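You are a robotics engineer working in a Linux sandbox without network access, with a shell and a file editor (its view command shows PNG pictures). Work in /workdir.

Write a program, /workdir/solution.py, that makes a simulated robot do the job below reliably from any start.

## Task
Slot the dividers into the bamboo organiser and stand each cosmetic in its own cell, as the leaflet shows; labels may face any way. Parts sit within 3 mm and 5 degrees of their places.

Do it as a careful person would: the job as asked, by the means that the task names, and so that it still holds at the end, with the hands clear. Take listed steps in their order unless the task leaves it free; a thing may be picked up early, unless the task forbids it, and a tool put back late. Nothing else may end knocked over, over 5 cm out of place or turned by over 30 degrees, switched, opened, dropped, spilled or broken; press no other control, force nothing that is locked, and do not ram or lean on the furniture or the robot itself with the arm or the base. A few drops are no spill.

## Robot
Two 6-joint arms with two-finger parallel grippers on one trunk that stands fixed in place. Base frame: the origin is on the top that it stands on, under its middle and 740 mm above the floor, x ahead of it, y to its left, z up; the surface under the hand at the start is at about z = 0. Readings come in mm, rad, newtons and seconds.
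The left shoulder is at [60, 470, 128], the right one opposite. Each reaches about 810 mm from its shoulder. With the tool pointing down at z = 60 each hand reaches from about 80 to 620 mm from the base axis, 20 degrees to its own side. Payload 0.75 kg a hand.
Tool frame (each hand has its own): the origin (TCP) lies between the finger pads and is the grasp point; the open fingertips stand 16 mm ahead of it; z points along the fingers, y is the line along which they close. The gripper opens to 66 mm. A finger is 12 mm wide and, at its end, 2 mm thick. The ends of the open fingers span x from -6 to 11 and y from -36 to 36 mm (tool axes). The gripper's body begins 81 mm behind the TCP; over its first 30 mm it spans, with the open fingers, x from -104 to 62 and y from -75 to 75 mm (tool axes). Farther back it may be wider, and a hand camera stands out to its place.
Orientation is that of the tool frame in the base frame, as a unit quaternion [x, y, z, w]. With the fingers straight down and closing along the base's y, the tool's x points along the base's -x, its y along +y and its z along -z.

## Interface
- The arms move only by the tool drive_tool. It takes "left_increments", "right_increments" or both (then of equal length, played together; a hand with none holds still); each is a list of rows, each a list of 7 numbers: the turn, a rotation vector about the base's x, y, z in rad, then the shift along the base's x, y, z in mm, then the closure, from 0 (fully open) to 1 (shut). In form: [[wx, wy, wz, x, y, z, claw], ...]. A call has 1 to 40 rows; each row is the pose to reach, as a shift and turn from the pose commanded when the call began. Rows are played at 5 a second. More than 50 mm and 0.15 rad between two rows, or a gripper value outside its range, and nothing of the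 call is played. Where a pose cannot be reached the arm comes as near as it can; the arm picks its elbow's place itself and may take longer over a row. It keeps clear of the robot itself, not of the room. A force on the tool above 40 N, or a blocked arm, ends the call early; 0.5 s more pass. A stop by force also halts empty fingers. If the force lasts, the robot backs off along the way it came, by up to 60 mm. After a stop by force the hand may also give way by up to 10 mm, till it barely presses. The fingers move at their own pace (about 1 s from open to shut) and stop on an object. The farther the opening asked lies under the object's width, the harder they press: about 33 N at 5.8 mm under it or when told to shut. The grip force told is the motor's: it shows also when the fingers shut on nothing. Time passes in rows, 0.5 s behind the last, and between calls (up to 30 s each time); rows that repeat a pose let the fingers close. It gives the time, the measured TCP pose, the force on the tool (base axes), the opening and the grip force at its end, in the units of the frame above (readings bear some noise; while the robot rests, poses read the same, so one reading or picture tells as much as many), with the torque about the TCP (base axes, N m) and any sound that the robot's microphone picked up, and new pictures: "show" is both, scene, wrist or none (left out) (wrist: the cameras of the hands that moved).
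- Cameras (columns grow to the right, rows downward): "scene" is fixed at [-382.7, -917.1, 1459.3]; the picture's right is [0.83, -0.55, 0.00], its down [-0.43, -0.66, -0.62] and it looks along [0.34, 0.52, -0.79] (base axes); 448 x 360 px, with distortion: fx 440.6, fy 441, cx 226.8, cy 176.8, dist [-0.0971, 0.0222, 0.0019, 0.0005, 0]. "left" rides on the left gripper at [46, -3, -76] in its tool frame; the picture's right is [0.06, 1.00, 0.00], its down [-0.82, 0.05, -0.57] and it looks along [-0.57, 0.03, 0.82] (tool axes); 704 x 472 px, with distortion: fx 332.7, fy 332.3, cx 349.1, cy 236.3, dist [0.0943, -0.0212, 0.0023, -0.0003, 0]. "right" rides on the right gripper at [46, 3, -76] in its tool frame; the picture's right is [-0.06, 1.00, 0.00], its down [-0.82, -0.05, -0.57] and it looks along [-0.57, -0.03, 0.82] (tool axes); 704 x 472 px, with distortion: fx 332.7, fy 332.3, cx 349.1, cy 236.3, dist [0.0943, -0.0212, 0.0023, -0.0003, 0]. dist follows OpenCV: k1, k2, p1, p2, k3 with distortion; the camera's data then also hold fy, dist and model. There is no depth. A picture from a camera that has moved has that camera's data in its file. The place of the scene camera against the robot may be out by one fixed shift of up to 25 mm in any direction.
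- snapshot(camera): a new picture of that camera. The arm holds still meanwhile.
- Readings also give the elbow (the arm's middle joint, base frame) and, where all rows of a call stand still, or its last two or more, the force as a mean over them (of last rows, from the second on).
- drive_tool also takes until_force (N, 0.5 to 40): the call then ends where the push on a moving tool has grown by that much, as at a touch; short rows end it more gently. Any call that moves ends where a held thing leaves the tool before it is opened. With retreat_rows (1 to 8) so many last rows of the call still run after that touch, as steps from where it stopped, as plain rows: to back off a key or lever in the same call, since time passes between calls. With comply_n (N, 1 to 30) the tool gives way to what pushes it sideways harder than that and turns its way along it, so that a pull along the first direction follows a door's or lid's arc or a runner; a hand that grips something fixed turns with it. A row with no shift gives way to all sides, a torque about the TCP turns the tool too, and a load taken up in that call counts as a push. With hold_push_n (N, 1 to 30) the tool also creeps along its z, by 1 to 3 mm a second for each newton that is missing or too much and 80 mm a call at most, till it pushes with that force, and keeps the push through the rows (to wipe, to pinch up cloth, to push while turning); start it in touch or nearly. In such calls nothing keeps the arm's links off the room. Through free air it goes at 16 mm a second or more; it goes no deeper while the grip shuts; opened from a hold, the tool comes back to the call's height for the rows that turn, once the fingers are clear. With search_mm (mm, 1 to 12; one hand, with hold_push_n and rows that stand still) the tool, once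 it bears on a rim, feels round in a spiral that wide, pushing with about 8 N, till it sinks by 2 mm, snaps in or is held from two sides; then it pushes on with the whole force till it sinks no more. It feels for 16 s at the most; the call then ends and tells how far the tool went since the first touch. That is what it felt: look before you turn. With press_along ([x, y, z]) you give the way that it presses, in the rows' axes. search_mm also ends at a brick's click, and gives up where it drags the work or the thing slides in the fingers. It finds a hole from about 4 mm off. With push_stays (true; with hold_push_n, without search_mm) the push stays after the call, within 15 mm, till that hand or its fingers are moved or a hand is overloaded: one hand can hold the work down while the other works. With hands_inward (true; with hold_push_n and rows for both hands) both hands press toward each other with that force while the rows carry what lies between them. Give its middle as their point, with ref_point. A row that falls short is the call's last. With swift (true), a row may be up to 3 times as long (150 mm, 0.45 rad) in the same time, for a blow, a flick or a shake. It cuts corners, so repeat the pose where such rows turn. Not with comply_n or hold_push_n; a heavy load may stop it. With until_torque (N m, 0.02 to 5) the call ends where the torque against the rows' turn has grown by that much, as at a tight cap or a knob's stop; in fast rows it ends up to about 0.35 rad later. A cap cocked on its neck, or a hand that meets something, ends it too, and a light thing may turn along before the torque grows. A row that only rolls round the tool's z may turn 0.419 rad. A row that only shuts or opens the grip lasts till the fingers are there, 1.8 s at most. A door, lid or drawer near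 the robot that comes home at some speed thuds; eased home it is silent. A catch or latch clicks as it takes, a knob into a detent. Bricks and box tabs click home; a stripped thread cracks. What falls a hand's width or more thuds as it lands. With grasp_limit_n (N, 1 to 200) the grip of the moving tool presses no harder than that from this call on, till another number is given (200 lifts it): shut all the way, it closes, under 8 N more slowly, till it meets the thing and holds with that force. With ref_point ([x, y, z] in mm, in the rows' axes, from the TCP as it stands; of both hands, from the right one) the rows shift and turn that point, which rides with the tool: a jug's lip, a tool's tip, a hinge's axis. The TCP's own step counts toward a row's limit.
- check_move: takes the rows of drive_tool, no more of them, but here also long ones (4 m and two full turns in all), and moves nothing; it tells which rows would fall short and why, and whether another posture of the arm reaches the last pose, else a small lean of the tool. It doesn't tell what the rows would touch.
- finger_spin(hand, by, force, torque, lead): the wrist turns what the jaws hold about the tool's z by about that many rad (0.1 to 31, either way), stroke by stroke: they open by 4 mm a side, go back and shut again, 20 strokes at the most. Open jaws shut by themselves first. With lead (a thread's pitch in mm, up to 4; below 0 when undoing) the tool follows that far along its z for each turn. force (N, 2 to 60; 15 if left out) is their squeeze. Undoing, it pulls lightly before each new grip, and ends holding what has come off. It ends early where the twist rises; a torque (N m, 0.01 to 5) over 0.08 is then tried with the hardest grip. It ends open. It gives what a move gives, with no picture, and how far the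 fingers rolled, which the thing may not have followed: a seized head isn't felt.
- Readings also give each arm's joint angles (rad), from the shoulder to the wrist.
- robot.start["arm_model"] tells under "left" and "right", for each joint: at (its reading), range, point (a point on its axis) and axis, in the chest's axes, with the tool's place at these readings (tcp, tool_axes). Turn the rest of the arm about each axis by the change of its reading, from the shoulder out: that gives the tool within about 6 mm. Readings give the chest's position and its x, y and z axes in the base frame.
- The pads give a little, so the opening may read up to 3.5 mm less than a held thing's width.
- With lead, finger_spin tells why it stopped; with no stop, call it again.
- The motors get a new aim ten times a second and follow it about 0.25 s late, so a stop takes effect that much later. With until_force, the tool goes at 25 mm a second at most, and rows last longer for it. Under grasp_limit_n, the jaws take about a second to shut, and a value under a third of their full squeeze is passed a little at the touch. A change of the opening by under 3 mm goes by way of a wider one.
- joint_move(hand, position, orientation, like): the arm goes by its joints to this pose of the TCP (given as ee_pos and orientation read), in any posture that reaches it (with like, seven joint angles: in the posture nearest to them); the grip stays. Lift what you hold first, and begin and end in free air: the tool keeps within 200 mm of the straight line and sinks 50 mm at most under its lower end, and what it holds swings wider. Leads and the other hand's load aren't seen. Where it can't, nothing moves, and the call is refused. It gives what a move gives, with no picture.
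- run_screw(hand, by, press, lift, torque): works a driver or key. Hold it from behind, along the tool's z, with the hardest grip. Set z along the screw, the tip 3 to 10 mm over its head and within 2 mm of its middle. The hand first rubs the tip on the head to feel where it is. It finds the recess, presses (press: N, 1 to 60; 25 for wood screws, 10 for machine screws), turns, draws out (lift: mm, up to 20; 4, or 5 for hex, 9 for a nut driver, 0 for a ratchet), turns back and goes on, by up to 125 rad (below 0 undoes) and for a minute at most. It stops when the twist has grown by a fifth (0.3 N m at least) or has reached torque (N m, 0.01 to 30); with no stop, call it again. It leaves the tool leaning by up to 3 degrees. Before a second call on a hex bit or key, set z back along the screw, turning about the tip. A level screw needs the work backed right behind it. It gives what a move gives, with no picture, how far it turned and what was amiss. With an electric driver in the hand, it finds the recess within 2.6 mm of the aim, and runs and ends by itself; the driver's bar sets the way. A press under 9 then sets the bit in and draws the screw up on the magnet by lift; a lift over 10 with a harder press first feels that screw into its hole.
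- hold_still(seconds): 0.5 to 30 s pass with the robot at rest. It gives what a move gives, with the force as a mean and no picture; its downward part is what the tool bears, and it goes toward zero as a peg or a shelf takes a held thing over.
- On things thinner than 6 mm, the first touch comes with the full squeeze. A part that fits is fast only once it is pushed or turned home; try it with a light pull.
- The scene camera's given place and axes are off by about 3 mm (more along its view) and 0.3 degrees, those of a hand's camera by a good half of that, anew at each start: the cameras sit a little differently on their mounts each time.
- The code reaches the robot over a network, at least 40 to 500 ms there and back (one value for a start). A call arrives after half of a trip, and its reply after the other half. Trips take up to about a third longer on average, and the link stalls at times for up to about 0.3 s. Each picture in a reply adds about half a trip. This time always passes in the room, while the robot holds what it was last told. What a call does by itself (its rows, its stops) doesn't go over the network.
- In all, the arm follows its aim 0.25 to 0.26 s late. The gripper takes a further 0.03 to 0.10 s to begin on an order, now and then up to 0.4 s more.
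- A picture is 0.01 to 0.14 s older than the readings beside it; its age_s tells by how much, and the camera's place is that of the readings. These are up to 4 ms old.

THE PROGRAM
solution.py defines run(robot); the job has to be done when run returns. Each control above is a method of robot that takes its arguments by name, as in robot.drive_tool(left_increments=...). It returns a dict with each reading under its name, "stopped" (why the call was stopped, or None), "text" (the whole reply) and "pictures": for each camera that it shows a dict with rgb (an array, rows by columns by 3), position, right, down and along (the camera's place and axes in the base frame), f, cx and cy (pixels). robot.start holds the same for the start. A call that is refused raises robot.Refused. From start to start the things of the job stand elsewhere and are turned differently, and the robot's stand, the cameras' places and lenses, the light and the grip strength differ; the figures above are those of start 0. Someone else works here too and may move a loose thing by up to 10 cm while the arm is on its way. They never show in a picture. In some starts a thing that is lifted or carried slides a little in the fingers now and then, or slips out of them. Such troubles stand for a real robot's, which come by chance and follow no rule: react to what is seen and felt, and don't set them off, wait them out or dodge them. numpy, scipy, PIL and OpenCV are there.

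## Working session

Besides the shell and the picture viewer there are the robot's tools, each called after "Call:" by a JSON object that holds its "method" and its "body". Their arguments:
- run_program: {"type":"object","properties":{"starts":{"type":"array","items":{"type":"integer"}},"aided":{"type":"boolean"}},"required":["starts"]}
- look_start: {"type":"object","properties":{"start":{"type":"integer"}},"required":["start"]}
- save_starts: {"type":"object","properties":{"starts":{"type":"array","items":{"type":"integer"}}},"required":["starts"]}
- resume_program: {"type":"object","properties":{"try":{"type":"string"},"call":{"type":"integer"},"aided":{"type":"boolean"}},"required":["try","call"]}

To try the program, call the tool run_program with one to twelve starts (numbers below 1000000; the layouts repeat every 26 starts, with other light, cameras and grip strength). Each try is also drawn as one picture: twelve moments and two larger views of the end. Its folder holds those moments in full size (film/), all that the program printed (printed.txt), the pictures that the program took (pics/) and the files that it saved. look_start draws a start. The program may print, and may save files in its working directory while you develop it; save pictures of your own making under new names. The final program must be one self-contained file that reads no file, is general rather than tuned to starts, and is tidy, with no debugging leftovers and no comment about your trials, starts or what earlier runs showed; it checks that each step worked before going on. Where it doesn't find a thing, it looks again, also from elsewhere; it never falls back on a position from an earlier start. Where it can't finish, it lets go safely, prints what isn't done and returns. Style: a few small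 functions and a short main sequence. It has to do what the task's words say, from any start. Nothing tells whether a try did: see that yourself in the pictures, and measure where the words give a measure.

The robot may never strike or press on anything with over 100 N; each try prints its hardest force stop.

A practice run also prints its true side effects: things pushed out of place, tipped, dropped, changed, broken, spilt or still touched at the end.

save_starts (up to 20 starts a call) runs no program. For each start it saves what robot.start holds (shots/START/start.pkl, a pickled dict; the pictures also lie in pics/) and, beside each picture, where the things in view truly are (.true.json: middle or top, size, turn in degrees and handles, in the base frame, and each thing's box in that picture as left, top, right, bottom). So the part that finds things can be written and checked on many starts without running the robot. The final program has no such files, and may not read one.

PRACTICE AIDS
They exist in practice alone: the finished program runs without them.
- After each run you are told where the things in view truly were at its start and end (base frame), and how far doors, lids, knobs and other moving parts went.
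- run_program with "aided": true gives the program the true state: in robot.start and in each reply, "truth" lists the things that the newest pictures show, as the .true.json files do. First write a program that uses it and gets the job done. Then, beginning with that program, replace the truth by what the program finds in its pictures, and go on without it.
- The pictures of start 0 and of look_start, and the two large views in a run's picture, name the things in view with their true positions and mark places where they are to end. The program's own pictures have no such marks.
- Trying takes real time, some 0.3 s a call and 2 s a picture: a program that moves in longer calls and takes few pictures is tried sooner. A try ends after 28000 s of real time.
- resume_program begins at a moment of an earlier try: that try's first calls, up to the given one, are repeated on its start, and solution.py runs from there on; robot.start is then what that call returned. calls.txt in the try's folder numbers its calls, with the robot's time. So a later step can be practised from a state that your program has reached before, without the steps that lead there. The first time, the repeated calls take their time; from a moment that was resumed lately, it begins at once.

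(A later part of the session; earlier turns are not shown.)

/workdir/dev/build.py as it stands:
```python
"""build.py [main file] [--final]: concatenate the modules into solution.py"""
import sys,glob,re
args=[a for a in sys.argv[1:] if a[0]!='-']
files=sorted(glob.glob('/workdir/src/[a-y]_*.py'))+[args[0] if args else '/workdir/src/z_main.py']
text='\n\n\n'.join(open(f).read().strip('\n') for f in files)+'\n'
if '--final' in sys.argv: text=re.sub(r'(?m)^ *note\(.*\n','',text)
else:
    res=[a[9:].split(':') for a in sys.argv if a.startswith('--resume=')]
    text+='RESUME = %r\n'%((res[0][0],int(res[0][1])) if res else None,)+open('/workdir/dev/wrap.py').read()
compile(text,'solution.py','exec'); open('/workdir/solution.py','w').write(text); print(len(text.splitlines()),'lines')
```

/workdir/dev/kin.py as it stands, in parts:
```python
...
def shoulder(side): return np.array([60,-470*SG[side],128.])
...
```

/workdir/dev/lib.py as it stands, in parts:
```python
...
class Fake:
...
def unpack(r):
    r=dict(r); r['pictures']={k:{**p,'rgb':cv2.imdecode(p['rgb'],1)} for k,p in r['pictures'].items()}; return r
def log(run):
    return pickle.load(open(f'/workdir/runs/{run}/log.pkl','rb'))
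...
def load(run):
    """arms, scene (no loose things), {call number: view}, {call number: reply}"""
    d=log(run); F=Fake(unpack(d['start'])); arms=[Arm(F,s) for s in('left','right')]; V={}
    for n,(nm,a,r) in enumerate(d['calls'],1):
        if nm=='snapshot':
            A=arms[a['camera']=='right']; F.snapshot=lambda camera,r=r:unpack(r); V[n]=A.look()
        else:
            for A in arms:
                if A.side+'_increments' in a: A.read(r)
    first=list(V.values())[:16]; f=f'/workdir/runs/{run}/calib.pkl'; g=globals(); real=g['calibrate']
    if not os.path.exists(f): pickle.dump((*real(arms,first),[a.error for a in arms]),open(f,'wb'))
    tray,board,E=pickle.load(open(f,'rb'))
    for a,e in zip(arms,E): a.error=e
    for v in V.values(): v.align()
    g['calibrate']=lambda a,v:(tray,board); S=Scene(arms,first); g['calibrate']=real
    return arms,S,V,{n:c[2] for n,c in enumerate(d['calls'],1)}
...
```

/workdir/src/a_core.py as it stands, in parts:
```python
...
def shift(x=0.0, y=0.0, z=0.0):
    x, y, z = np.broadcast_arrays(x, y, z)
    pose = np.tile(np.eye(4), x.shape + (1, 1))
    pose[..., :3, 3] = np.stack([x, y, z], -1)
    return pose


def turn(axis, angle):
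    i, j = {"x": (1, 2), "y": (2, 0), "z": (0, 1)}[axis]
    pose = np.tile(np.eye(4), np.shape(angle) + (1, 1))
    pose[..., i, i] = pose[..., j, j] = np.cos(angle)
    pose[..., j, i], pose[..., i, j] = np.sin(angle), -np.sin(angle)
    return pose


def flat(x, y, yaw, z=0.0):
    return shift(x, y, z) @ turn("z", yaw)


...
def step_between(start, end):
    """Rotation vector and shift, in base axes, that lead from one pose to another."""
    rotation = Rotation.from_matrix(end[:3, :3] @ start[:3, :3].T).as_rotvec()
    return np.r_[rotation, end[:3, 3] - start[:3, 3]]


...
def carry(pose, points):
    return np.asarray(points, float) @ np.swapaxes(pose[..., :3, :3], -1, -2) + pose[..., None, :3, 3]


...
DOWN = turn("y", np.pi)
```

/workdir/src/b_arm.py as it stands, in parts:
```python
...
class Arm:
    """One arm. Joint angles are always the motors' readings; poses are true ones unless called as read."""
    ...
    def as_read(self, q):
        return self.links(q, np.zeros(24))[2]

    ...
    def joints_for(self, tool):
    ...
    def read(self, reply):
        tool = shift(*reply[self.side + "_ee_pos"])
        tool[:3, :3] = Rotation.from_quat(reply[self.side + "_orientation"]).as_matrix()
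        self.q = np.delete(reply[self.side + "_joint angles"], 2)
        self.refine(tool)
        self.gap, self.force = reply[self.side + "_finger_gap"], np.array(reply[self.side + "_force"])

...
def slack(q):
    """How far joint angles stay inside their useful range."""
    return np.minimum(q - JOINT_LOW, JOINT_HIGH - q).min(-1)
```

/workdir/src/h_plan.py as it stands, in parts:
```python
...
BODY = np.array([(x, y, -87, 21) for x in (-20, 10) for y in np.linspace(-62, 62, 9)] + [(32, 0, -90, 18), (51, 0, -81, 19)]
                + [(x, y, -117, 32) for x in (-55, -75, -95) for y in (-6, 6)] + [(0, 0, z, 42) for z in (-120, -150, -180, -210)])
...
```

Call:
{"method": "run_program", "body": {"starts": [26,27,30,32,34,36,37,38,45,46,47,49]}}

```text
start 26: the program ran to its end; ended at 1506 s after 603 calls; force stops 0; side effects: none; picture: runs/018_start26/film.png
truly, at the start (base frame, mm): long divider middle [203.0, 263.0, 26.0], turned -90.0 degrees; long divider middle [257.0, 263.0, 26.0], turned -90.0 degrees; short divider middle [311.0, 263.0, 26.0], turned -90.0 degrees; short divider middle [365.0, 263.0, 26.0], turned -90.0 degrees; short divider middle [419.0, 263.0, 26.0], turned -90.0 degrees; primer bottle middle [329.0, -229.0, 58.0], turned 86.0 degrees; face mist middle [216.0, -402.0, 54.0], turned 23.0 degrees; lip gloss middle [347.0, -297.0, 57.0], turned -90.0 degrees; kabuki brush middle [116.0, -39.0, 46.0], turned -19.0 degrees; red lipstick middle [108.0, -104.0, 38.0], turned 119.0 degrees; pink lipstick middle [157.0, 74.0, 38.0], turned 67.0 degrees; orange lipstick middle [188.0, 123.0, 46.0], turned -39.0 degrees; blue nail varnish middle [97.0, -261.0, 14.0], turned -93.0 degrees; green nail varnish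 middle [432.0, -302.0, 45.0], turned 120.0 degrees; yellow nail varnish middle [333.0, -151.0, 45.0], turned 14.0 degrees; bamboo organiser middle [295.0, 18.0, 28.0], turned -90.0 degrees
truly, at the end (base frame, mm): long divider middle [322.0, 22.0, 34.0], turned -92.0 degrees; long divider middle [278.0, 24.0, 34.0], turned -92.0 degrees; short divider middle [300.0, 23.0, 34.0], turned 178.0 degrees; short divider middle [298.0, -21.0, 34.0], turned 179.0 degrees; short divider middle [302.0, 67.0, 34.0], turned -1.0 degrees; primer bottle middle [347.0, 86.0, 66.0], turned -171.0 degrees; face mist middle [344.0, 43.0, 70.0], turned 140.0 degrees; lip gloss middle [343.0, 0.0, 65.0], turned 178.0 degrees; kabuki brush middle [342.0, -44.0, 62.0], turned 39.0 degrees; red lipstick middle [303.0, 89.0, 54.0], turned -123.0 degrees; pink lipstick middle [300.0, 43.0, 54.0], turned -129.0 degrees; orange lipstick middle [299.0, 0.0, 54.0], turned 51.0 degrees; blush stick middle [298.0, -45.0, 51.0], turned -21.0 degrees; blue nail varnish middle [257.0, 90.0, 53.0], turned -161.0 degrees; green nail varnish middle [257.0, 45.0, 53.0], turned 29.0 degrees; yellow nail varnish middle [255.0, 2.0, 53.0], turned -139.0 degrees
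worst 2.1
calls 603 pics 144 cpu 94 real 1703

start 27: the program ran to its end; ended at 1546 s after 618 calls; force stops 0; side effects: none; picture: runs/018_start27/film.png
truly, at the start (base frame, mm): long divider middle [253.0, 263.0, 26.0], turned -90.0 degrees; long divider middle [307.0, 263.0, 26.0], turned -90.0 degrees; short divider middle [361.0, 263.0, 26.0], turned -90.0 degrees; short divider middle [415.0, 263.0, 26.0], turned -90.0 degrees; short divider middle [469.0, 263.0, 26.0], turned -90.0 degrees; face mist middle [226.0, -32.0, 62.0], turned -153.0 degrees; lip gloss middle [397.0, -297.0, 57.0], turned -90.0 degrees; kabuki brush middle [498.0, 35.0, 54.0], turned -153.0 degrees; red lipstick middle [509.0, -296.0, 46.0], turned 127.0 degrees; pink lipstick middle [283.0, -387.0, 11.0], turned 179.0 degrees; orange lipstick middle [464.0, -119.0, 46.0], turned -99.0 degrees; blush stick middle [478.0, -45.0, 43.0], turned -177.0 degrees; blue nail varnish middle [224.0, -94.0, 45.0], turned 77.0 degrees; green nail varnish middle [159.0, -383.0, 37.0], turned -121.0 degrees; pink t-shirt middle [434.0, -506.0, 41.0], its own corners (two of the hem, then the upper outer ends) [[515.0, -510.0, 6.0], [429.0, -529.0, 6.0], [413.0, -424.0, 15.0], [492.0, -565.0, 10.0]], the middle of its top edge [339.0, -453.0, 6.0], 16% lying open; small washing tub middle [440.0, -502.0, 45.0], turned 90.0 degrees
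truly, at the end (base frame, mm): long divider middle [367.0, 20.0, 34.0], turned -90.0 degrees; long divider middle [323.0, 20.0, 34.0], turned -90.0 degrees; short divider middle [346.0, -25.0, 34.0], turned 0.0 degrees; short divider middle [346.0, 19.0, 34.0], turned 0.0 degrees; short divider middle [346.0, 63.0, 34.0], turned 0.0 degrees; primer bottle middle [389.0, 86.0, 66.0], turned 15.0 degrees; face mist middle [389.0, 42.0, 70.0], turned -78.0 degrees; lip gloss middle [388.0, -2.0, 65.0], turned -62.0 degrees; kabuki brush middle [388.0, -47.0, 62.0], turned 133.0 degrees; red lipstick middle [346.0, 87.0, 54.0], turned 7.0 degrees; pink lipstick middle [345.0, 42.0, 54.0], turned 75.0 degrees; orange lipstick middle [345.0, -3.0, 54.0], turned -114.0 degrees; blush stick middle [345.0, -45.0, 51.0], turned -147.0 degrees; blue nail varnish middle [302.0, 87.0, 53.0], turned -133.0 degrees; green nail varnish middle [159.0, -383.0, 37.0], turned -121.0 degrees; yellow nail varnish middle [163.0, -211.0, 37.0], turned -141.0 degrees
Trouble: the right arm stopped short (out of reach)
Trouble: the right arm stopped short (out of reach)
Trouble: the right arm stopped short (out of reach)
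Trouble: the right arm stopped short (out of reach)
Trouble: the right arm stopped short (out of reach)
worst 448.2
calls 618 pics 175 cpu 113 real 1711

start 30: the program ran to its end; ended at 1231 s after 565 calls; force stops 0; side effects: none; picture: runs/018_start30/film.png
truly, at the start (base frame, mm): long divider middle [203.0, 313.0, 26.0], turned -90.0 degrees; long divider middle [257.0, 313.0, 26.0], turned -90.0 degrees; short divider middle [311.0, 313.0, 26.0], turned -90.0 degrees; short divider middle [365.0, 313.0, 26.0], turned -90.0 degrees; short divider middle [419.0, 313.0, 26.0], turned -90.0 degrees; primer bottle middle [291.0, -259.0, 58.0], turned 120.0 degrees; face mist middle [569.0, -213.0, 54.0], turned -124.0 degrees; lip gloss middle [347.0, -247.0, 57.0], turned -90.0 degrees; kabuki brush middle [428.0, -111.0, 54.0], turned 45.0 degrees; red lipstick middle [161.0, -335.0, 38.0], turned 114.0 degrees; pink lipstick middle [178.0, -21.0, 46.0], turned 68.0 degrees; orange lipstick middle [398.0, -182.0, 46.0], turned -155.0 degrees; blue nail varnish middle [353.0, -151.0, 45.0], turned -16.0 degrees; green nail varnish middle [93.0, -263.0, 14.0], turned 93.0 degrees; yellow nail varnish middle [298.0, -55.0, 45.0], turned -82.0 degrees; bamboo organiser middle [295.0, 68.0, 28.0], turned -90.0 degrees
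truly, at the end (base frame, mm): long divider middle [318.0, 73.0, 34.0], turned -90.0 degrees; long divider middle [274.0, 73.0, 34.0], turned 90.0 degrees; short divider middle [296.0, 29.0, 34.0], turned 0.0 degrees; short divider middle [296.0, 73.0, 34.0], turned -179.0 degrees; short divider middle [296.0, 117.0, 34.0], turned 180.0 degrees; primer bottle middle [339.0, 138.0, 66.0], turned 179.0 degrees; face mist middle [339.0, 95.0, 70.0], turned -46.0 degrees; lip gloss middle [340.0, 49.0, 65.0], turned 151.0 degrees; kabuki brush middle [339.0, 9.0, 62.0], turned -179.0 degrees; red lipstick middle [296.0, 141.0, 54.0], turned -170.0 degrees; pink lipstick middle [296.0, 95.0, 54.0], turned 73.0 degrees; orange lipstick middle [293.0, 50.0, 54.0], turned 71.0 degrees; blush stick middle [296.0, 6.0, 51.0], turned 158.0 degrees; blue nail varnish middle [251.0, 138.0, 53.0], turned 16.0 degrees; green nail varnish middle [252.0, 94.0, 53.0], turned -54.0 degrees; yellow nail varnish middle [252.0, 49.0, 53.0], turned 175.0 degrees
worst 2.2
calls 565 pics 145 cpu 100 real 1534

start 32: the program ran to its end; ended at 1218 s after 554 calls; force stops 0; side effects: none; picture: runs/018_start32/film.png
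truly, at the start (base frame, mm): long divider middle [203.0, 313.0, 26.0], turned -90.0 degrees; long divider middle [257.0, 313.0, 26.0], turned -90.0 degrees; short divider middle [311.0, 313.0, 26.0], turned -90.0 degrees; short divider middle [365.0, 313.0, 26.0], turned -90.0 degrees; short divider middle [419.0, 313.0, 26.0], turned -90.0 degrees; primer bottle middle [407.0, 94.0, 58.0], turned -2.0 degrees; face mist middle [454.0, -173.0, 62.0], turned -127.0 degrees; lip gloss middle [347.0, -247.0, 57.0], turned -90.0 degrees; kabuki brush middle [99.0, -66.0, 46.0], turned 144.0 degrees; red lipstick middle [487.0, 103.0, 36.0], turned 23.0 degrees; pink lipstick middle [125.0, 38.0, 38.0], turned -81.0 degrees; orange lipstick middle [248.0, -92.0, 46.0], turned -79.0 degrees; blush stick middle [439.0, 5.0, 43.0], turned -111.0 degrees; blue nail varnish middle [375.0, -63.0, 45.0], turned -61.0 degrees; green nail varnish middle [387.0, -313.0, 37.0], turned -8.0 degrees; yellow nail varnish middle [114.0, -315.0, 37.0], turned 120.0 degrees
truly, at the end (base frame, mm): long divider middle [320.0, 71.0, 34.0], turned 88.0 degrees; long divider middle [276.0, 72.0, 34.0], turned -92.0 degrees; short divider middle [296.0, 28.0, 34.0], turned 178.0 degrees; short divider middle [298.0, 72.0, 34.0], turned 178.0 degrees; short divider middle [300.0, 116.0, 34.0], turned -1.0 degrees; primer bottle middle [345.0, 136.0, 66.0], turned -5.0 degrees; face mist middle [342.0, 91.0, 70.0], turned -114.0 degrees; lip gloss middle [341.0, 46.0, 65.0], turned -12.0 degrees; kabuki brush middle [340.0, 3.0, 62.0], turned 67.0 degrees; red lipstick middle [302.0, 137.0, 54.0], turned 32.0 degrees; pink lipstick middle [299.0, 92.0, 54.0], turned 68.0 degrees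; orange lipstick middle [297.0, 49.0, 54.0], turned -51.0 degrees; blush stick middle [296.0, 7.0, 51.0], turned 16.0 degrees; blue nail varnish middle [257.0, 140.0, 53.0], turned -18.0 degrees; green nail varnish middle [255.0, 95.0, 53.0], turned 81.0 degrees; yellow nail varnish middle [253.0, 51.0, 53.0], turned -2.0 degrees
Trouble: the lip gloss is not where it was
worst 1.9
calls 554 pics 144 cpu 80 real 1472

start 34: the program ran to its end; ended at 1105 s after 492 calls; force stops 0; side effects: none; picture: runs/018_start34/film.png
truly, at the start (base frame, mm): long divider middle [203.0, 213.0, 26.0], turned -90.0 degrees; long divider middle [257.0, 213.0, 26.0], turned -90.0 degrees; short divider middle [311.0, 213.0, 26.0], turned -90.0 degrees; short divider middle [365.0, 213.0, 26.0], turned -90.0 degrees; short divider middle [419.0, 213.0, 26.0], turned -90.0 degrees; primer bottle middle [335.0, -394.0, 58.0], turned -162.0 degrees; face mist middle [433.0, 95.0, 62.0], turned 92.0 degrees; lip gloss middle [347.0, -347.0, 57.0], turned -90.0 degrees; kabuki brush middle [151.0, -369.0, 46.0], turned -50.0 degrees; red lipstick middle [243.0, -153.0, 46.0], turned 9.0 degrees; pink lipstick middle [350.0, -177.0, 46.0], turned 179.0 degrees; orange lipstick middle [146.0, -179.0, 38.0], turned 92.0 degrees; blush stick middle [406.0, -53.0, 43.0], turned -176.0 degrees; blue nail varnish middle [405.0, -318.0, 45.0], turned -94.0 degrees; green nail varnish middle [87.0, -28.0, 37.0], turned 75.0 degrees; yellow nail varnish middle [124.0, -108.0, 37.0], turned -128.0 degrees
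truly, at the end (base frame, mm): long divider middle [314.0, -30.0, 34.0], turned 90.0 degrees; long divider middle [270.0, -31.0, 34.0], turned 90.0 degrees; short divider middle [292.0, -31.0, 34.0], turned -180.0 degrees; short divider middle [291.0, -75.0, 34.0], turned 0.0 degrees; short divider middle [291.0, 13.0, 34.0], turned 0.0 degrees; primer bottle middle [335.0, 37.0, 66.0], turned 18.0 degrees; face mist middle [335.0, -8.0, 70.0], turned 137.0 degrees; lip gloss middle [336.0, -53.0, 65.0], turned 1.0 degrees; kabuki brush middle [151.0, -369.0, 46.0], turned -50.0 degrees; red lipstick middle [243.0, -153.0, 46.0], turned 9.0 degrees; pink lipstick middle [350.0, -177.0, 46.0], turned 179.0 degrees; orange lipstick middle [146.0, -179.0, 38.0], turned 92.0 degrees; blush stick middle [406.0, -53.0, 43.0], turned -176.0 degrees; blue nail varnish middle [405.0, -318.0, 45.0], turned -94.0 degrees; green nail varnish middle [87.0, -28.0, 37.0], turned 75.0 degrees; yellow nail varnish middle [124.0, -108.0, 37.0], turned -128.0 degrees
Trouble: the right arm stopped short (out of reach)
Trouble: the right arm stopped short (out of reach)
Trouble: the right arm stopped short (out of reach)
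Trouble: the right arm stopped short (out of reach)
Trouble: the right arm stopped short (out of reach)
worst 387.8
calls 492 pics 145 cpu 74 real 1320

start 36: the program ran to its end; ended at 1286 s after 570 calls; force stops 0; side effects: none; picture: runs/018_start36/film.png
truly, at the start (base frame, mm): long divider middle [203.0, 313.0, 26.0], turned -90.0 degrees; long divider middle [257.0, 313.0, 26.0], turned -90.0 degrees; short divider middle [311.0, 313.0, 26.0], turned -90.0 degrees; short divider middle [365.0, 313.0, 26.0], turned -90.0 degrees; short divider middle [419.0, 313.0, 26.0], turned -90.0 degrees; primer bottle middle [502.0, -192.0, 50.0], turned -99.0 degrees; face mist middle [344.0, 196.0, 62.0], turned 47.0 degrees; lip gloss middle [347.0, -247.0, 57.0], turned -90.0 degrees; kabuki brush middle [180.0, -260.0, 54.0], turned 42.0 degrees; red lipstick middle [223.0, -358.0, 38.0], turned 54.0 degrees; pink lipstick middle [412.0, -77.0, 46.0], turned -169.0 degrees; orange lipstick middle [87.0, 140.0, 38.0], turned -109.0 degrees; blush stick middle [430.0, 30.0, 43.0], turned -127.0 degrees; blue nail varnish middle [305.0, -330.0, 37.0], turned 8.0 degrees; green nail varnish middle [95.0, -101.0, 14.0], turned -91.0 degrees; yellow nail varnish middle [215.0, -157.0, 45.0], turned -145.0 degrees
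truly, at the end (base frame, mm): long divider middle [313.0, 72.0, 34.0], turned -91.0 degrees; long divider middle [269.0, 73.0, 34.0], turned -91.0 degrees; short divider middle [291.0, 28.0, 34.0], turned 179.0 degrees; short divider middle [291.0, 116.0, 34.0], turned 179.0 degrees; short divider middle [291.0, 72.0, 34.0], turned 179.0 degrees; primer bottle middle [336.0, 139.0, 66.0], turned -160.0 degrees; face mist middle [337.0, 94.0, 70.0], turned 91.0 degrees; lip gloss middle [337.0, 50.0, 65.0], turned 134.0 degrees; kabuki brush middle [336.0, 6.0, 62.0], turned -34.0 degrees; red lipstick middle [292.0, 140.0, 54.0], turned 127.0 degrees; pink lipstick middle [292.0, 96.0, 54.0], turned 114.0 degrees; orange lipstick middle [291.0, 51.0, 54.0], turned -35.0 degrees; blush stick middle [291.0, 8.0, 51.0], turned 21.0 degrees; blue nail varnish middle [248.0, 139.0, 53.0], turned 160.0 degrees; green nail varnish middle [248.0, 97.0, 53.0], turned 179.0 degrees; yellow nail varnish middle [248.0, 52.0, 53.0], turned 3.0 degrees
worst 1.7
calls 570 pics 138 cpu 91 real 1548

start 37: the program ran to its end; ended at 1120 s after 524 calls; force stops 0; side effects: none; picture: runs/018_start37/film.png
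truly, at the start (base frame, mm): long divider middle [253.0, 263.0, 26.0], turned -90.0 degrees; long divider middle [307.0, 263.0, 26.0], turned -90.0 degrees; short divider middle [361.0, 263.0, 26.0], turned -90.0 degrees; short divider middle [415.0, 263.0, 26.0], turned -90.0 degrees; short divider middle [469.0, 263.0, 26.0], turned -90.0 degrees; primer bottle middle [480.0, -4.0, 58.0], turned 54.0 degrees; face mist middle [476.0, -239.0, 62.0], turned 60.0 degrees; lip gloss middle [397.0, -297.0, 57.0], turned -90.0 degrees; kabuki brush middle [311.0, -380.0, 46.0], turned 91.0 degrees; red lipstick middle [352.0, -285.0, 46.0], turned -104.0 degrees; pink lipstick middle [468.0, -317.0, 46.0], turned 159.0 degrees; orange lipstick middle [529.0, -237.0, 38.0], turned -15.0 degrees; blush stick middle [222.0, 45.0, 43.0], turned 46.0 degrees; blue nail varnish middle [408.0, -115.0, 45.0], turned 14.0 degrees; green nail varnish middle [238.0, -36.0, 45.0], turned -153.0 degrees; yellow nail varnish middle [380.0, -386.0, 14.0], turned -11.0 degrees
truly, at the end (base frame, mm): long divider middle [369.0, 28.0, 34.0], turned -89.0 degrees; long divider middle [325.0, 27.0, 34.0], turned -89.0 degrees; short divider middle [347.0, 27.0, 34.0], turned -179.0 degrees; short divider middle [348.0, -17.0, 34.0], turned 0.0 degrees; short divider middle [347.0, 71.0, 34.0], turned 1.0 degrees; primer bottle middle [389.0, 94.0, 66.0], turned 40.0 degrees; face mist middle [390.0, 52.0, 70.0], turned 15.0 degrees; lip gloss middle [391.0, 6.0, 65.0], turned -134.0 degrees; kabuki brush middle [390.0, -38.0, 62.0], turned 75.0 degrees; red lipstick middle [347.0, 94.0, 54.0], turned 122.0 degrees; pink lipstick middle [347.0, 51.0, 54.0], turned 39.0 degrees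; orange lipstick middle [346.0, 6.0, 54.0], turned -73.0 degrees; blush stick middle [348.0, -37.0, 51.0], turned 92.0 degrees; blue nail varnish middle [302.0, 94.0, 53.0], turned -31.0 degrees; green nail varnish middle [303.0, 50.0, 53.0], turned -153.0 degrees; yellow nail varnish middle [303.0, 5.0, 53.0], turned 47.0 degrees
worst 1.7
calls 524 pics 131 cpu 93 real 1389

start 38: the program ran to its end; ended at 1611 s after 644 calls; force stops 0; side effects: none; picture: runs/018_start38/film.png
truly, at the start (base frame, mm): long divider middle [203.0, 263.0, 26.0], turned -90.0 degrees; long divider middle [257.0, 263.0, 26.0], turned -90.0 degrees; short divider middle [311.0, 263.0, 26.0], turned -90.0 degrees; short divider middle [365.0, 263.0, 26.0], turned -90.0 degrees; short divider middle [419.0, 263.0, 26.0], turned -90.0 degrees; primer bottle middle [115.0, -321.0, 50.0], turned -157.0 degrees; face mist middle [127.0, 70.0, 54.0], turned -127.0 degrees; lip gloss middle [347.0, -297.0, 57.0], turned -90.0 degrees; kabuki brush middle [412.0, 150.0, 54.0], turned -179.0 degrees; red lipstick middle [417.0, -38.0, 46.0], turned 123.0 degrees; pink lipstick middle [575.0, -248.0, 38.0], turned 127.0 degrees; orange lipstick middle [394.0, -237.0, 46.0], turned -146.0 degrees; blush stick middle [438.0, -292.0, 43.0], turned -32.0 degrees; blue nail varnish middle [314.0, -158.0, 45.0], turned -45.0 degrees; green nail varnish middle [183.0, -218.0, 45.0], turned -40.0 degrees; yellow nail varnish middle [272.0, -287.0, 45.0], turned -105.0 degrees
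truly, at the end (base frame, mm): long divider middle [304.0, 23.0, 34.0], turned -91.0 degrees; long divider middle [260.0, 24.0, 34.0], turned -91.0 degrees; short divider middle [282.0, 23.0, 34.0], turned -1.0 degrees; short divider middle [281.0, -20.0, 34.0], turned -1.0 degrees; short divider middle [282.0, 67.0, 34.0], turned -1.0 degrees; primer bottle middle [326.0, 90.0, 66.0], turned -82.0 degrees; face mist middle [325.0, 46.0, 70.0], turned -54.0 degrees; lip gloss middle [325.0, 3.0, 65.0], turned -1.0 degrees; kabuki brush middle [325.0, -43.0, 62.0], turned 151.0 degrees; red lipstick middle [281.0, 90.0, 54.0], turned -166.0 degrees; pink lipstick middle [281.0, 46.0, 54.0], turned 67.0 degrees; orange lipstick middle [280.0, 2.0, 54.0], turned 140.0 degrees; blush stick middle [280.0, -43.0, 51.0], turned -125.0 degrees; blue nail varnish middle [237.0, 91.0, 53.0], turned -91.0 degrees; green nail varnish middle [237.0, 46.0, 53.0], turned -25.0 degrees; yellow nail varnish middle [236.0, 3.0, 53.0], turned -137.0 degrees
Trouble: the red lipstick is not where it was
worst 1.9
calls 644 pics 162 cpu 91 real 1846

start 45: the program ran to its end; ended at 1394 s after 645 calls; force stops 0; side effects: none; picture: runs/018_start45/film.png
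truly, at the start (base frame, mm): long divider middle [253.0, 313.0, 26.0], turned -90.0 degrees; long divider middle [307.0, 313.0, 26.0], turned -90.0 degrees; short divider middle [361.0, 313.0, 26.0], turned -90.0 degrees; short divider middle [415.0, 313.0, 26.0], turned -90.0 degrees; short divider middle [469.0, 313.0, 26.0], turned -90.0 degrees; primer bottle middle [250.0, -364.0, 16.0], turned -1.0 degrees; face mist middle [202.0, 33.0, 54.0], turned 102.0 degrees; lip gloss middle [397.0, -247.0, 57.0], turned -90.0 degrees; kabuki brush middle [121.0, 71.0, 46.0], turned 146.0 degrees; red lipstick middle [364.0, -187.0, 46.0], turned -112.0 degrees; pink lipstick middle [454.0, -204.0, 46.0], turned -105.0 degrees; orange lipstick middle [164.0, 201.0, 38.0], turned -33.0 degrees; blush stick middle [163.0, -24.0, 35.0], turned 52.0 degrees; blue nail varnish middle [484.0, -53.0, 45.0], turned 118.0 degrees; green nail varnish middle [232.0, -126.0, 45.0], turned -38.0 degrees; yellow nail varnish middle [473.0, 37.0, 45.0], turned 104.0 degrees
truly, at the end (base frame, mm): long divider middle [365.0, 71.0, 34.0], turned -91.0 degrees; long divider middle [321.0, 72.0, 34.0], turned -91.0 degrees; short divider middle [344.0, 71.0, 34.0], turned 179.0 degrees; short divider middle [342.0, 27.0, 34.0], turned -1.0 degrees; short divider middle [344.0, 116.0, 34.0], turned 179.0 degrees; primer bottle middle [387.0, 139.0, 66.0], turned 75.0 degrees; face mist middle [387.0, 93.0, 70.0], turned 175.0 degrees; lip gloss middle [388.0, 50.0, 65.0], turned -120.0 degrees; kabuki brush middle [386.0, 6.0, 62.0], turned 56.0 degrees; red lipstick middle [344.0, 137.0, 54.0], turned -83.0 degrees; pink lipstick middle [344.0, 95.0, 54.0], turned -165.0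 degrees; orange lipstick middle [341.0, 49.0, 54.0], turned -19.0 degrees; blush stick middle [341.0, 6.0, 51.0], turned 18.0 degrees; blue nail varnish middle [299.0, 140.0, 53.0], turned 57.0 degrees; green nail varnish middle [299.0, 96.0, 53.0], turned -24.0 degrees; yellow nail varnish middle [297.0, 51.0, 53.0], turned -138.0 degrees
worst 1.8
calls 645 pics 159 cpu 99 real 1659

start 46: the program ran to its end; ended at 1186 s after 549 calls; force stops 0; side effects: none; picture: runs/018_start46/film.png
truly, at the start (base frame, mm): long divider middle [253.0, 313.0, 26.0], turned -90.0 degrees; long divider middle [307.0, 313.0, 26.0], turned -90.0 degrees; short divider middle [361.0, 313.0, 26.0], turned -90.0 degrees; short divider middle [415.0, 313.0, 26.0], turned -90.0 degrees; short divider middle [469.0, 313.0, 26.0], turned -90.0 degrees; primer bottle middle [159.0, -12.0, 50.0], turned -8.0 degrees; face mist middle [503.0, -255.0, 62.0], turned -112.0 degrees; lip gloss middle [397.0, -247.0, 57.0], turned -90.0 degrees; kabuki brush middle [414.0, -62.0, 54.0], turned -151.0 degrees; red lipstick middle [468.0, -55.0, 46.0], turned 12.0 degrees; pink lipstick middle [92.0, 121.0, 11.0], turned -84.0 degrees; orange lipstick middle [567.0, -200.0, 38.0], turned 50.0 degrees; blush stick middle [173.0, -300.0, 35.0], turned -30.0 degrees; blue nail varnish middle [186.0, -238.0, 37.0], turned -160.0 degrees; green nail varnish middle [158.0, 149.0, 14.0], turned -101.0 degrees; yellow nail varnish middle [396.0, -189.0, 45.0], turned 158.0 degrees
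truly, at the end (base frame, mm): long divider middle [368.0, 69.0, 34.0], turned -90.0 degrees; long divider middle [324.0, 69.0, 34.0], turned -90.0 degrees; short divider middle [347.0, 25.0, 34.0], turned -179.0 degrees; short divider middle [346.0, 68.0, 34.0], turned -180.0 degrees; short divider middle [346.0, 112.0, 34.0], turned -180.0 degrees; primer bottle middle [389.0, 136.0, 66.0], turned -8.0 degrees; face mist middle [389.0, 91.0, 70.0], turned -96.0 degrees; lip gloss middle [390.0, 50.0, 65.0], turned -76.0 degrees; kabuki brush middle [390.0, 5.0, 62.0], turned -119.0 degrees; red lipstick middle [345.0, 134.0, 54.0], turned 102.0 degrees; pink lipstick middle [347.0, 91.0, 54.0], turned 129.0 degrees; orange lipstick middle [345.0, 48.0, 54.0], turned -10.0 degrees; blush stick middle [346.0, 4.0, 51.0], turned 2.0 degrees; blue nail varnish middle [302.0, 135.0, 53.0], turned -144.0 degrees; green nail varnish middle [303.0, 91.0, 53.0], turned 143.0 degrees; yellow nail varnish middle [302.0, 48.0, 53.0], turned -158.0 degrees
worst 1.8
calls 549 pics 142 cpu 94 real 1440

start 47: the program ran to its end; ended at 1180 s after 507 calls; force stops 0; side effects: none; picture: runs/018_start47/film.png
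truly, at the start (base frame, mm): long divider middle [203.0, 313.0, 26.0], turned -90.0 degrees; long divider middle [257.0, 313.0, 26.0], turned -90.0 degrees; short divider middle [311.0, 313.0, 26.0], turned -90.0 degrees; short divider middle [365.0, 313.0, 26.0], turned -90.0 degrees; short divider middle [419.0, 313.0, 26.0], turned -90.0 degrees; primer bottle middle [142.0, -349.0, 50.0], turned 38.0 degrees; face mist middle [448.0, 16.0, 62.0], turned 113.0 degrees; lip gloss middle [347.0, -247.0, 57.0], turned -90.0 degrees; kabuki brush middle [399.0, -241.0, 54.0], turned 14.0 degrees; red lipstick middle [269.0, -236.0, 46.0], turned -177.0 degrees; pink lipstick middle [264.0, -125.0, 46.0], turned -72.0 degrees; orange lipstick middle [400.0, 177.0, 46.0], turned 166.0 degrees; blush stick middle [122.0, -146.0, 14.0], turned -93.0 degrees; blue nail varnish middle [316.0, -162.0, 45.0], turned 37.0 degrees; green nail varnish middle [116.0, 159.0, 37.0], turned -6.0 degrees; yellow nail varnish middle [64.0, -260.0, 37.0], turned 43.0 degrees
truly, at the end (base frame, mm): long divider middle [321.0, 71.0, 34.0], turned -91.0 degrees; long divider middle [277.0, 72.0, 34.0], turned -91.0 degrees; short divider middle [298.0, 28.0, 34.0], turned 179.0 degrees; short divider middle [299.0, 72.0, 34.0], turned 179.0 degrees; short divider middle [300.0, 116.0, 34.0], turned 179.0 degrees; primer bottle middle [343.0, 138.0, 66.0], turned 126.0 degrees; face mist middle [344.0, 93.0, 70.0], turned 37.0 degrees; lip gloss middle [342.0, 49.0, 65.0], turned -47.0 degrees; kabuki brush middle [343.0, 7.0, 62.0], turned -78.0 degrees; red lipstick middle [300.0, 138.0, 54.0], turned -148.0 degrees; pink lipstick middle [299.0, 94.0, 54.0], turned -57.0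 degrees; orange lipstick middle [298.0, 50.0, 54.0], turned -59.0 degrees; blush stick middle [298.0, 6.0, 51.0], turned -177.0 degrees; blue nail varnish middle [257.0, 138.0, 53.0], turned -23.0 degrees; green nail varnish middle [256.0, 95.0, 53.0], turned 37.0 degrees; yellow nail varnish middle [255.0, 51.0, 53.0], turned -34.0 degrees
worst 1.8
calls 507 pics 127 cpu 86 real 1418

start 49: the program ran to its end; ended at 904 s after 414 calls; force stops 0; side effects: none; picture: runs/018_start49/film.png
truly, at the start (base frame, mm): long divider middle [203.0, 263.0, 26.0], turned -90.0 degrees; long divider middle [257.0, 263.0, 26.0], turned -90.0 degrees; short divider middle [311.0, 263.0, 26.0], turned -90.0 degrees; short divider middle [365.0, 263.0, 26.0], turned -90.0 degrees; short divider middle [419.0, 263.0, 26.0], turned -90.0 degrees; primer bottle middle [82.0, -354.0, 50.0], turned -105.0 degrees; face mist middle [254.0, -117.0, 62.0], turned -160.0 degrees; lip gloss middle [347.0, -297.0, 57.0], turned -90.0 degrees; kabuki brush middle [380.0, -183.0, 54.0], turned 77.0 degrees; red lipstick middle [150.0, -300.0, 38.0], turned -38.0 degrees; pink lipstick middle [124.0, -247.0, 11.0], turned 91.0 degrees; orange lipstick middle [208.0, -331.0, 46.0], turned -116.0 degrees; blush stick middle [90.0, -85.0, 35.0], turned -51.0 degrees; blue nail varnish middle [403.0, -290.0, 45.0], turned -150.0 degrees; green nail varnish middle [249.0, -168.0, 45.0], turned -12.0 degrees; yellow nail varnish middle [108.0, -60.0, 14.0], turned -96.0 degrees
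truly, at the end (base frame, mm): long divider middle [322.0, 23.0, 34.0], turned -91.0 degrees; long divider middle [278.0, 23.0, 34.0], turned -91.0 degrees; short divider middle [300.0, 24.0, 34.0], turned -1.0 degrees; short divider middle [299.0, -21.0, 34.0], turned 179.0 degrees; short divider middle [300.0, 67.0, 34.0], turned 0.0 degrees; primer bottle middle [82.0, -354.0, 50.0], turned -105.0 degrees; face mist middle [254.0, -117.0, 62.0], turned -160.0 degrees; lip gloss middle [347.0, -297.0, 57.0], turned -90.0 degrees; kabuki brush middle [380.0, -183.0, 54.0], turned 76.0 degrees; red lipstick middle [150.0, -300.0, 38.0], turned -38.0 degrees; pink lipstick middle [124.0, -247.0, 11.0], turned 91.0 degrees; orange lipstick middle [208.0, -331.0, 46.0], turned -117.0 degrees; blush stick middle [90.0, -85.0, 35.0], turned -51.0 degrees; blue nail varnish middle [403.0, -290.0, 45.0], turned -150.0 degrees; green nail varnish middle [249.0, -168.0, 45.0], turned -12.0 degrees; yellow nail varnish middle [108.0, -60.0, 14.0], turned -96.0 degrees
Trouble: the right arm stopped short (out of reach)
Trouble: the right arm stopped short (out of reach)
Trouble: the right arm stopped short (out of reach)
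Trouble: the right arm stopped short (out of reach)
Trouble: the right arm stopped short (out of reach)
worst 515.2
calls 414 pics 127 cpu 42 real 1074
```

```bash
cd /workdir; for s in 26 27 30 32 34 36 37 38 45 46 47 49; do f=runs/018_start$s/notes.txt; echo "$s blocked $(grep -c BLOCKED $f) moves $(grep -c MOVE $f) $(grep 'BLOCKED' $f | cut -d' ' -f1 | paste -sd' ')"; done; for s in 27 34 49; do grep -B3 TROUBLE runs/018_start$s/notes.txt | head -4 | cut -c1-160; done
cd dev; cat > q1.py <<'E'
from lib import *
for run in sys.argv[1:]:
    d=log(run)
    for n,(nm,a,r) in enumerate(d['calls'],1):
        if 'out of reach' in r['text'] or r.get('stopped'):
            side='left' if 'left_increments' in a else 'right'
            print(run,n,len(a[side+'_increments']),r['text'][:420].replace('\n',' | ')); print(r[side+'_joint angles'],r[side+'_ee_pos'], d['calls'][n-2][2].get(side+'_joint angles')); break
E
python q1.py 018_start27 018_start34 018_start49
```

```text
26 blocked 0 moves 20 
27 blocked 0 moves 21 
30 blocked 2 moves 19 [61] [84]
32 blocked 0 moves 18 
34 blocked 0 moves 15 
36 blocked 2 moves 18 [200] [336]
37 blocked 1 moves 17 [70]
38 blocked 2 moves 20 [127] [150]
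45 blocked 0 moves 23 
46 blocked 0 moves 20 
47 blocked 0 moves 17 
49 blocked 0 moves 11 
[447] route 22 0 [299.23  88.51 240.  ] [390. 370. 280.]
[449] route 22 0 [ 181.34 -170.96  240.  ] [ 179.87 -388.6   240.  ]
[452] confirm green nail varnish 1.19 1.19 [-0.    0.    0.    0.12  0.29  0.  ]
[453] TROUBLE the right arm stopped short (out of reach)
[298] MOVE kabuki brush right 40.65 [ 151.3  -369.86   -0.  ] [335.24 -96.47  16.  ] [ 0. 10. 10.]
[298] route 22 0 [334.31 -49.39 240.  ] [ 164.22 -366.4   240.  ]
[301] confirm kabuki brush 0.97 0.97 [-0.    0.   -0.    0.47  0.27 -0.  ]
[302] TROUBLE the right arm stopped short (out of reach)
[240] route 22 0 [300.25  69.72 240.  ] [390. 370. 280.]
[242] route 22 0 [ 165.95 -130.81  240.  ] [ 108.44 -329.15  240.  ]
[245] confirm primer 1.34 1.34 [-0.    0.   -0.    0.01  0.05  0.  ]
[246] TROUBLE the right arm stopped short (out of reach)
018_start27 453 10 clock: 1092.9 | left_ee_pos: [397.9, 367.0, 279.9] | left_orientation: [0.019, 0.999, 0.009, 0.029] | left_force: [0.0, -0.2, -0.2] | left_wrist_torque: [0.09, 0.05, -0.03] | left_finger_gap: 65.9 | left_gripper_force: 0.2 | left_joint angles: [0.316, -0.04, 0.0, 1.447, -0.035, 1.686, 0.272] | left_elbow: [104.9, 455.1, 429.9] | right_ee_pos: [177.3, -390.8, 87.1] | right_orientation: [0.141, 0.975, 0.005, -0.17] | right_force: [1.7, -1.4
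[0.353, -0.403, 0.0, 2.506, 0.175, 1.342, 0.574] [177.3, -390.8, 87.1] None
018_start34 302 10 clock: 656.4 | left_ee_pos: [161.1, 120.8, 179.3] | left_orientation: [0.442, 0.889, -0.034, 0.113] | left_force: [0.9, -1.7, -0.3] | left_wrist_torque: [-0.01, 0.04, 0.03] | left_finger_gap: 65.8 | left_gripper_force: 0.1 | left_joint angles: [1.363, -0.098, 0.0, 1.868, -0.145, 1.18, 0.482] | left_elbow: [66.2, 441.1, 432.1] | right_ee_pos: [156.5, -367.8, 86.5] | right_orientation: [-0.128, 0.987, -0.018, -0.095] | right_force: [1.0, 0.
[0.71, -0.497, 0.0, 2.545, 0.077, 1.276, 0.422] [156.5, -367.8, 86.5] None
018_start49 246 10 clock: 517.8 | left_ee_pos: [392.7, 363.3, 279.0] | left_orientation: [0.003, 1.0, -0.029, 0.002] | left_force: [0.3, 0.4, -0.6] | left_wrist_torque: [0.01, 0.03, -0.06] | left_finger_gap: 66.0 | left_gripper_force: 0.0 | left_joint angles: [0.279, -0.033, 0.0, 1.442, 0.056, 1.714, 0.283] | left_elbow: [106.9, 455.9, 429.9] | right_ee_pos: [95.8, -351.8, 97.4] | right_orientation: [-0.329, 0.905, -0.121, -0.243] | right_force: [2.3, 1.4, 
[1.065, -0.29, 0.0, 2.442, 0.133, 1.527, 0.325] [95.8, -351.8, 97.4] None
```

```bash
cd /workdir/dev; cat > q1.py <<'E'
from lib import *
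for run in sys.argv[1:]:
    d=log(run)
    for n,(nm,a,r) in enumerate(d['calls'],1):
        if 'out of reach' in r['text'] or r.get('stopped'):
            print(run,n,[l for l in r['text'].split('\n') if not l.startswith(('left','right','clock','chest'))]); break
E
python q1.py 018_start27 018_start34 018_start49; cat > q2.py <<'E'
from lib import *
# closest approaches to the own shoulder that were played without complaint
P=[]
for f in sorted(glob.glob('/workdir/runs/01[78]*/log.pkl')):
    run=f.split('/')[-2]; d=log(run); F=Fake(unpack(d['start'])); arms={s:Arm(F,s) for s in('left','right')}
    for nm,a,r in d['calls']:
        for s,A in arms.items():
            if s+'_increments' in a:
                q=np.delete(r[s+'_joint angles'],2); t=A.as_read(q); sh=A.shoulder[:3,3]
                B=carry(t,BODY[:,:3]); rad=np.hypot(*(B-sh)[:,:2].T)-BODY[:,3]
                col=(np.hypot(np.hypot(*(B-sh)[:,:2].T),np.maximum(B[:,2]-128,0))-BODY[:,3]).min()
                P.append((col,rad.min(),np.hypot(*(t[:2,3]-sh[:2])),t[2,3],*q,'out of reach' in r['text'],int(run.split('start')[1])))
P=np.array(P,float); P=P[np.argsort(P[:,2])]; _,i=np.unique((P[:,[2,3]]/6).round(),axis=0,return_index=True); print(P[np.sort(i)][:32])
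E
python q2.py
```

```text
018_start27 453 []
018_start34 302 []
018_start49 246 []
[[215.88 104.71 120.42 237.14   1.06  -0.46   2.09   0.15   2.06   0.41   0.    49.  ]
 [116.28 105.1  122.3   99.27   0.93  -0.33   2.47   0.19   1.52   0.43   1.    49.  ]
 [122.62 106.69 123.62  97.72   1.06  -0.29   2.44   0.13   1.53   0.33   1.    49.  ]
 [115.67 102.26 124.57 106.27   1.87  -0.36   2.47  -0.25   1.54  -0.33   1.    49.  ]
 [119.19 107.91 124.69  99.96   0.92  -0.32   2.46   0.19   1.52   0.42   1.    49.  ]
 [140.6  113.61 135.2  131.5    1.89  -0.35   2.37  -0.24   1.64  -0.33   0.    49.  ]
 [207.06  94.97 135.24 235.89   0.37  -0.55   2.1    0.18   1.92   0.7    0.    27.  ]
 [210.01  91.53 136.5  238.95   0.7   -0.62   2.1    0.07   1.85   0.46   0.    34.  ]
 [112.53 107.98 138.23  67.65   0.26  -0.29   2.51   0.15   1.31   0.32   0.     5.  ]
 [111.06  98.51 138.47  96.02   0.36  -0.42   2.49   0.17   1.4    0.59   1.    27.  ]
 [136.08 106.94 138.5  124.     0.26  -0.42   2.4    0.15   1.54   0.34   0.     5.  ]
 [104.26  94.62 140.6   86.42   0.71  -0.5    2.54   0.08   1.28   0.42   1.    34.  ]
 [105.5   95.5  141.02  87.36   0.71  -0.49   2.54   0.08   1.28   0.42   1.    34.  ]
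 [119.34 102.24 142.02 107.23   0.35  -0.43   2.45   0.17   1.43   0.58   0.    27.  ]
 [157.14 125.75 143.04 132.82   1.05  -0.29   2.3    0.12   1.66   0.32   0.    49.  ]
 [127.43  97.76 144.14 127.04   0.69  -0.55   2.43   0.07   1.44   0.42   0.    34.  ]
 [239.27  98.23 148.23 268.49   0.93  -0.55   1.96   0.02   1.94   0.24   0.    49.  ]
 [122.49  96.64 151.18 138.82   1.68  -0.36   2.41  -0.45   1.63  -0.61   0.    47.  ]
 [244.59  99.55 151.32 273.79   0.89  -0.55   1.94   0.08   1.95   0.21   0.     5.  ]
 [101.12  97.75 152.35  84.68   1.68  -0.23   2.51  -0.46   1.42  -0.51   0.    47.  ]
 [243.87 102.49 153.95 271.31   0.88  -0.54   1.94   0.08   1.94   0.2    0.     5.  ]
 [143.95 121.98 154.14 115.18   0.24  -0.34   2.37   0.14   1.5    0.31   0.     5.  ]
 [239.87 104.65 157.91 266.95   0.96  -0.54   1.95  -0.01   1.91   0.21   0.    27.  ]
 [239.77 105.48 159.43 266.54   0.95  -0.54   1.95  -0.01   1.9    0.2    0.    27.  ]
 [242.63 105.72 159.52 269.83   0.95  -0.54   1.94   0.01   1.91   0.25   0.    36.  ]
 [106.37  86.   161.13 109.46   1.55  -0.4    2.49  -0.44   1.42   2.25   0.    30.  ]
 [ 99.41  91.18 162.27  87.13   1.63  -0.43   2.52  -0.3    1.25  -0.83   0.    38.  ]
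 [109.5   83.37 162.39 117.73   1.    -0.56   2.47   0.15   1.31   1.19   0.    32.  ]
 [127.9   90.41 162.6  142.69   1.63  -0.53   2.39  -0.29   1.47  -0.9    0.    38.  ]
 [ 87.05  84.89 162.96  60.58   1.    -0.43   2.6    0.17   1.06   1.13   0.    32.  ]
 [ 86.93  84.23 163.16  63.5    1.    -0.45   2.6    0.17   1.07   1.14   0.    32.  ]
 [101.35  79.3  164.5  113.1    0.34  -0.6    2.5   -0.12   1.25  -1.59   0.     5.  ]]
```

```bash
cd /workdir/dev; cat > q1.py <<'E'
from lib import *
import re
for run in sys.argv[1:]:
    d=log(run); F=Fake(unpack(d['start'])); A=Arm(F,'right')
    for n,(nm,a,r) in enumerate(d['calls'],1):
        if 'out of reach' in r['text'] or r.get('stopped'):
            i=r['text'].find('out of reach'); print(run,n,r['stopped'],repr(r['text'][max(0,i-150):i+400]), [k for k in r if not k.startswith(('left','right'))]); 
            print(np.array(a['right_increments'])[[0,-4,-3,-2,-1]], d['calls'][n-3][2]['right_ee_pos'], r['right_ee_pos']);break
E
python q1.py 018_start27 018_start34 018_start49; python - <<'E'
import pickle
s=pickle.load(open('/workdir/shots/0/start.pkl','rb'))
for j in s['arm_model']['right']['joints'] if 'joints' in s['arm_model']['right'] else [s['arm_model']['right']]: print(j)
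E
```

```text
018_start27 453 None "_gap: 31.1\nright_gripper_force: 0.0\nright_joint angles: [0.353, -0.403, 0.0, 2.506, 0.175, 1.342, 0.574]\nright_elbow: [1.0, -492.0, 426.7]\nright hand out of reach, approached as far as the arm can: row 4 (row 4: the arm would meet the robot's body; short by 9.0 mm and 0.0 rad)\nright joints allow a turn about the tool's z of: [2.443, -1.92]\nchest position: [0.0, -0.1, 127.8]\nchest axes: [[1.0, 0.0, 0.0], [0.0, 1.0, 0.0], [0.0, 0.0, 1.0]]" ['stopped', 'text', 'clock', 'chest position', 'chest axes', 'pictures']
[[ -0.01   0.02   0.    -3.45   1.06 -12.06   0.52]
 [ -0.     0.02   0.   -19.7    4.69 -50.5    0.52]
 [ -0.     0.02   0.   -19.7    4.69 -50.5    0.52]
 [ -0.     0.02   0.   -19.7    4.69 -50.5    0.52]
 [  0.     0.     0.   -16.21   5.05 -47.37   0.52]] [183.7, -391.6, 107.2] [177.3, -390.8, 87.1]
018_start34 302 None "_gap: 48.0\nright_gripper_force: 0.2\nright_joint angles: [0.71, -0.497, 0.0, 2.545, 0.077, 1.276, 0.422]\nright_elbow: [-9.0, -529.1, 420.1]\nright hand out of reach, approached as far as the arm can: row 7 (row 7: the arm would meet the robot's body; short by 8.0 mm and 0.0 rad)\nright joints allow a turn about the tool's z of: [0.0, -1.222]\nchest position: [0.1, 0.1, 128.1]\nchest axes: [[1.0, 0.0, 0.0], [0.0, 1.0, 0.0], [0.0, 0.0, 1.0]]" ['stopped', 'text', 'clock', 'chest position', 'chest axes', 'pictures']
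[[ -0.02   0.02   0.01  -4.12   0.47 -12.98   0.27]
 [ -0.01   0.02   0.01 -10.61  -2.05 -53.19   0.27]
 [ -0.01   0.02   0.01 -10.61  -2.05 -53.19   0.27]
 [ -0.01   0.02   0.01 -10.61  -2.05 -53.19   0.27]
 [  0.     0.     0.    -7.78  -1.06 -49.62   0.27]] [163.8, -366.3, 128.7] [156.5, -367.8, 86.5]
018_start49 246 None "_gap: 38.9\nright_gripper_force: 0.2\nright_joint angles: [1.065, -0.29, 0.0, 2.442, 0.133, 1.527, 0.325]\nright_elbow: [46.0, -494.9, 432.9]\nright hand out of reach, approached as far as the arm can: row 7 (row 7: the arm would meet the robot's body; short by 8.0 mm and 0.0 rad)\nright joints allow a turn about the tool's z of: [2.618, -0.175]\nchest position: [-0.1, 0.1, 128.1]\nchest axes: [[1.0, 0.0, 0.0], [0.0, 1.0, 0.0], [0.0, 0.0, 1.0]]" ['stopped', 'text', 'clock', 'chest position', 'chest axes', 'pictures']
[[ -0.    -0.     0.    -3.76  -4.24  -6.42   0.41]
 [ -0.02   0.01   0.   -19.89 -19.03 -46.66   0.41]
 [ -0.02   0.01   0.   -19.89 -19.03 -46.66   0.41]
 [ -0.02   0.01   0.   -19.89 -19.03 -46.66   0.41]
 [ -0.     0.     0.   -17.68 -17.01 -43.88   0.41]] [109.6, -335.9, 133.1] [95.8, -351.8, 97.4]
{'at': [0.85678, -0.01292, 0.0, 1.31127, 0.00175, 1.86471, 0.85137], 'range': [[-3.05433, 3.05433], [-1.81514, 1.22173], [0.0, 0.0], [0.03491, 3.10669], [-3.05433, 3.05433], [-1.8326, 2.19911], [-3.05433, 3.05433]], 'point': [[60.0, -470.0, -48.0], [60.0, -470.0, 0.0], [60.0, -470.0, 0.0], [96.5, -427.9, 300.8], [222.6, -282.4, 354.6], [285.7, -209.6, 381.5], [284.1, -211.2, 276.8]], 'axis': [[0.0, 0.0, 1.0], [-0.7557, 0.6549, 0.0], [0.0, 0.0, 0.0], [-0.7557, 0.6549, 0.0], [0.6308, 0.7278, 0.269], [-0.756, 0.6545, 0.0017], [-0.0154, -0.0151, -0.9998]], 'slides': [False, False, False, False, False, False, False], 'tcp': [282.7, -212.6, 181.8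], 'tool_axes': [[-0.9999, -0.0049, 0.0146], [-0.0052, 0.9999, -0.015], [-0.0146, -0.0151, -0.9998]]}
```

```bash
cd /workdir; cat > dev/m_probe.py <<'E'
def run(robot):
    arm = Arm(robot, "right"); out = []
    rng = np.random.default_rng(int(abs(robot.start["right_ee_pos"][0]) * 10))
    here = shift(*robot.start["right_ee_pos"]); here[:3, :3] = Rotation.from_quat(robot.start["right_orientation"]).as_matrix()
    while len(out) < 260:
        phi, z, tilt, lat, roll = rng.uniform(0.1, 1.7), rng.uniform(10, 170), rng.uniform(-0.5, 0.9), rng.normal() * 0.25, rng.uniform(-2.6, 2.6)
        if rng.random() < 0.3: lat = 0
        rs = np.arange(260, 69, -8.0)
        poses = flat(60, -470, phi) @ shift(rs, 0, z) @ turn("y", tilt) @ turn("x", lat) @ DOWN @ turn("z", roll)
        if slack(arm.joints_for(poses[:8])).min() < 0.03: continue
        rows = [[*map(float, step_between(here, p)), 0.5] for p in poses]
        try: reply = robot.check_move(right_increments=rows)
        except robot.Refused as e: print(e); continue
        out.append((poses, reply["text"]))
    _pickle.dump(out, open("probe.pkl", "wb")); print(out[0][1][:600])
E
python dev/build.py dev/m_probe.py
```

```text
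1328 lines
```

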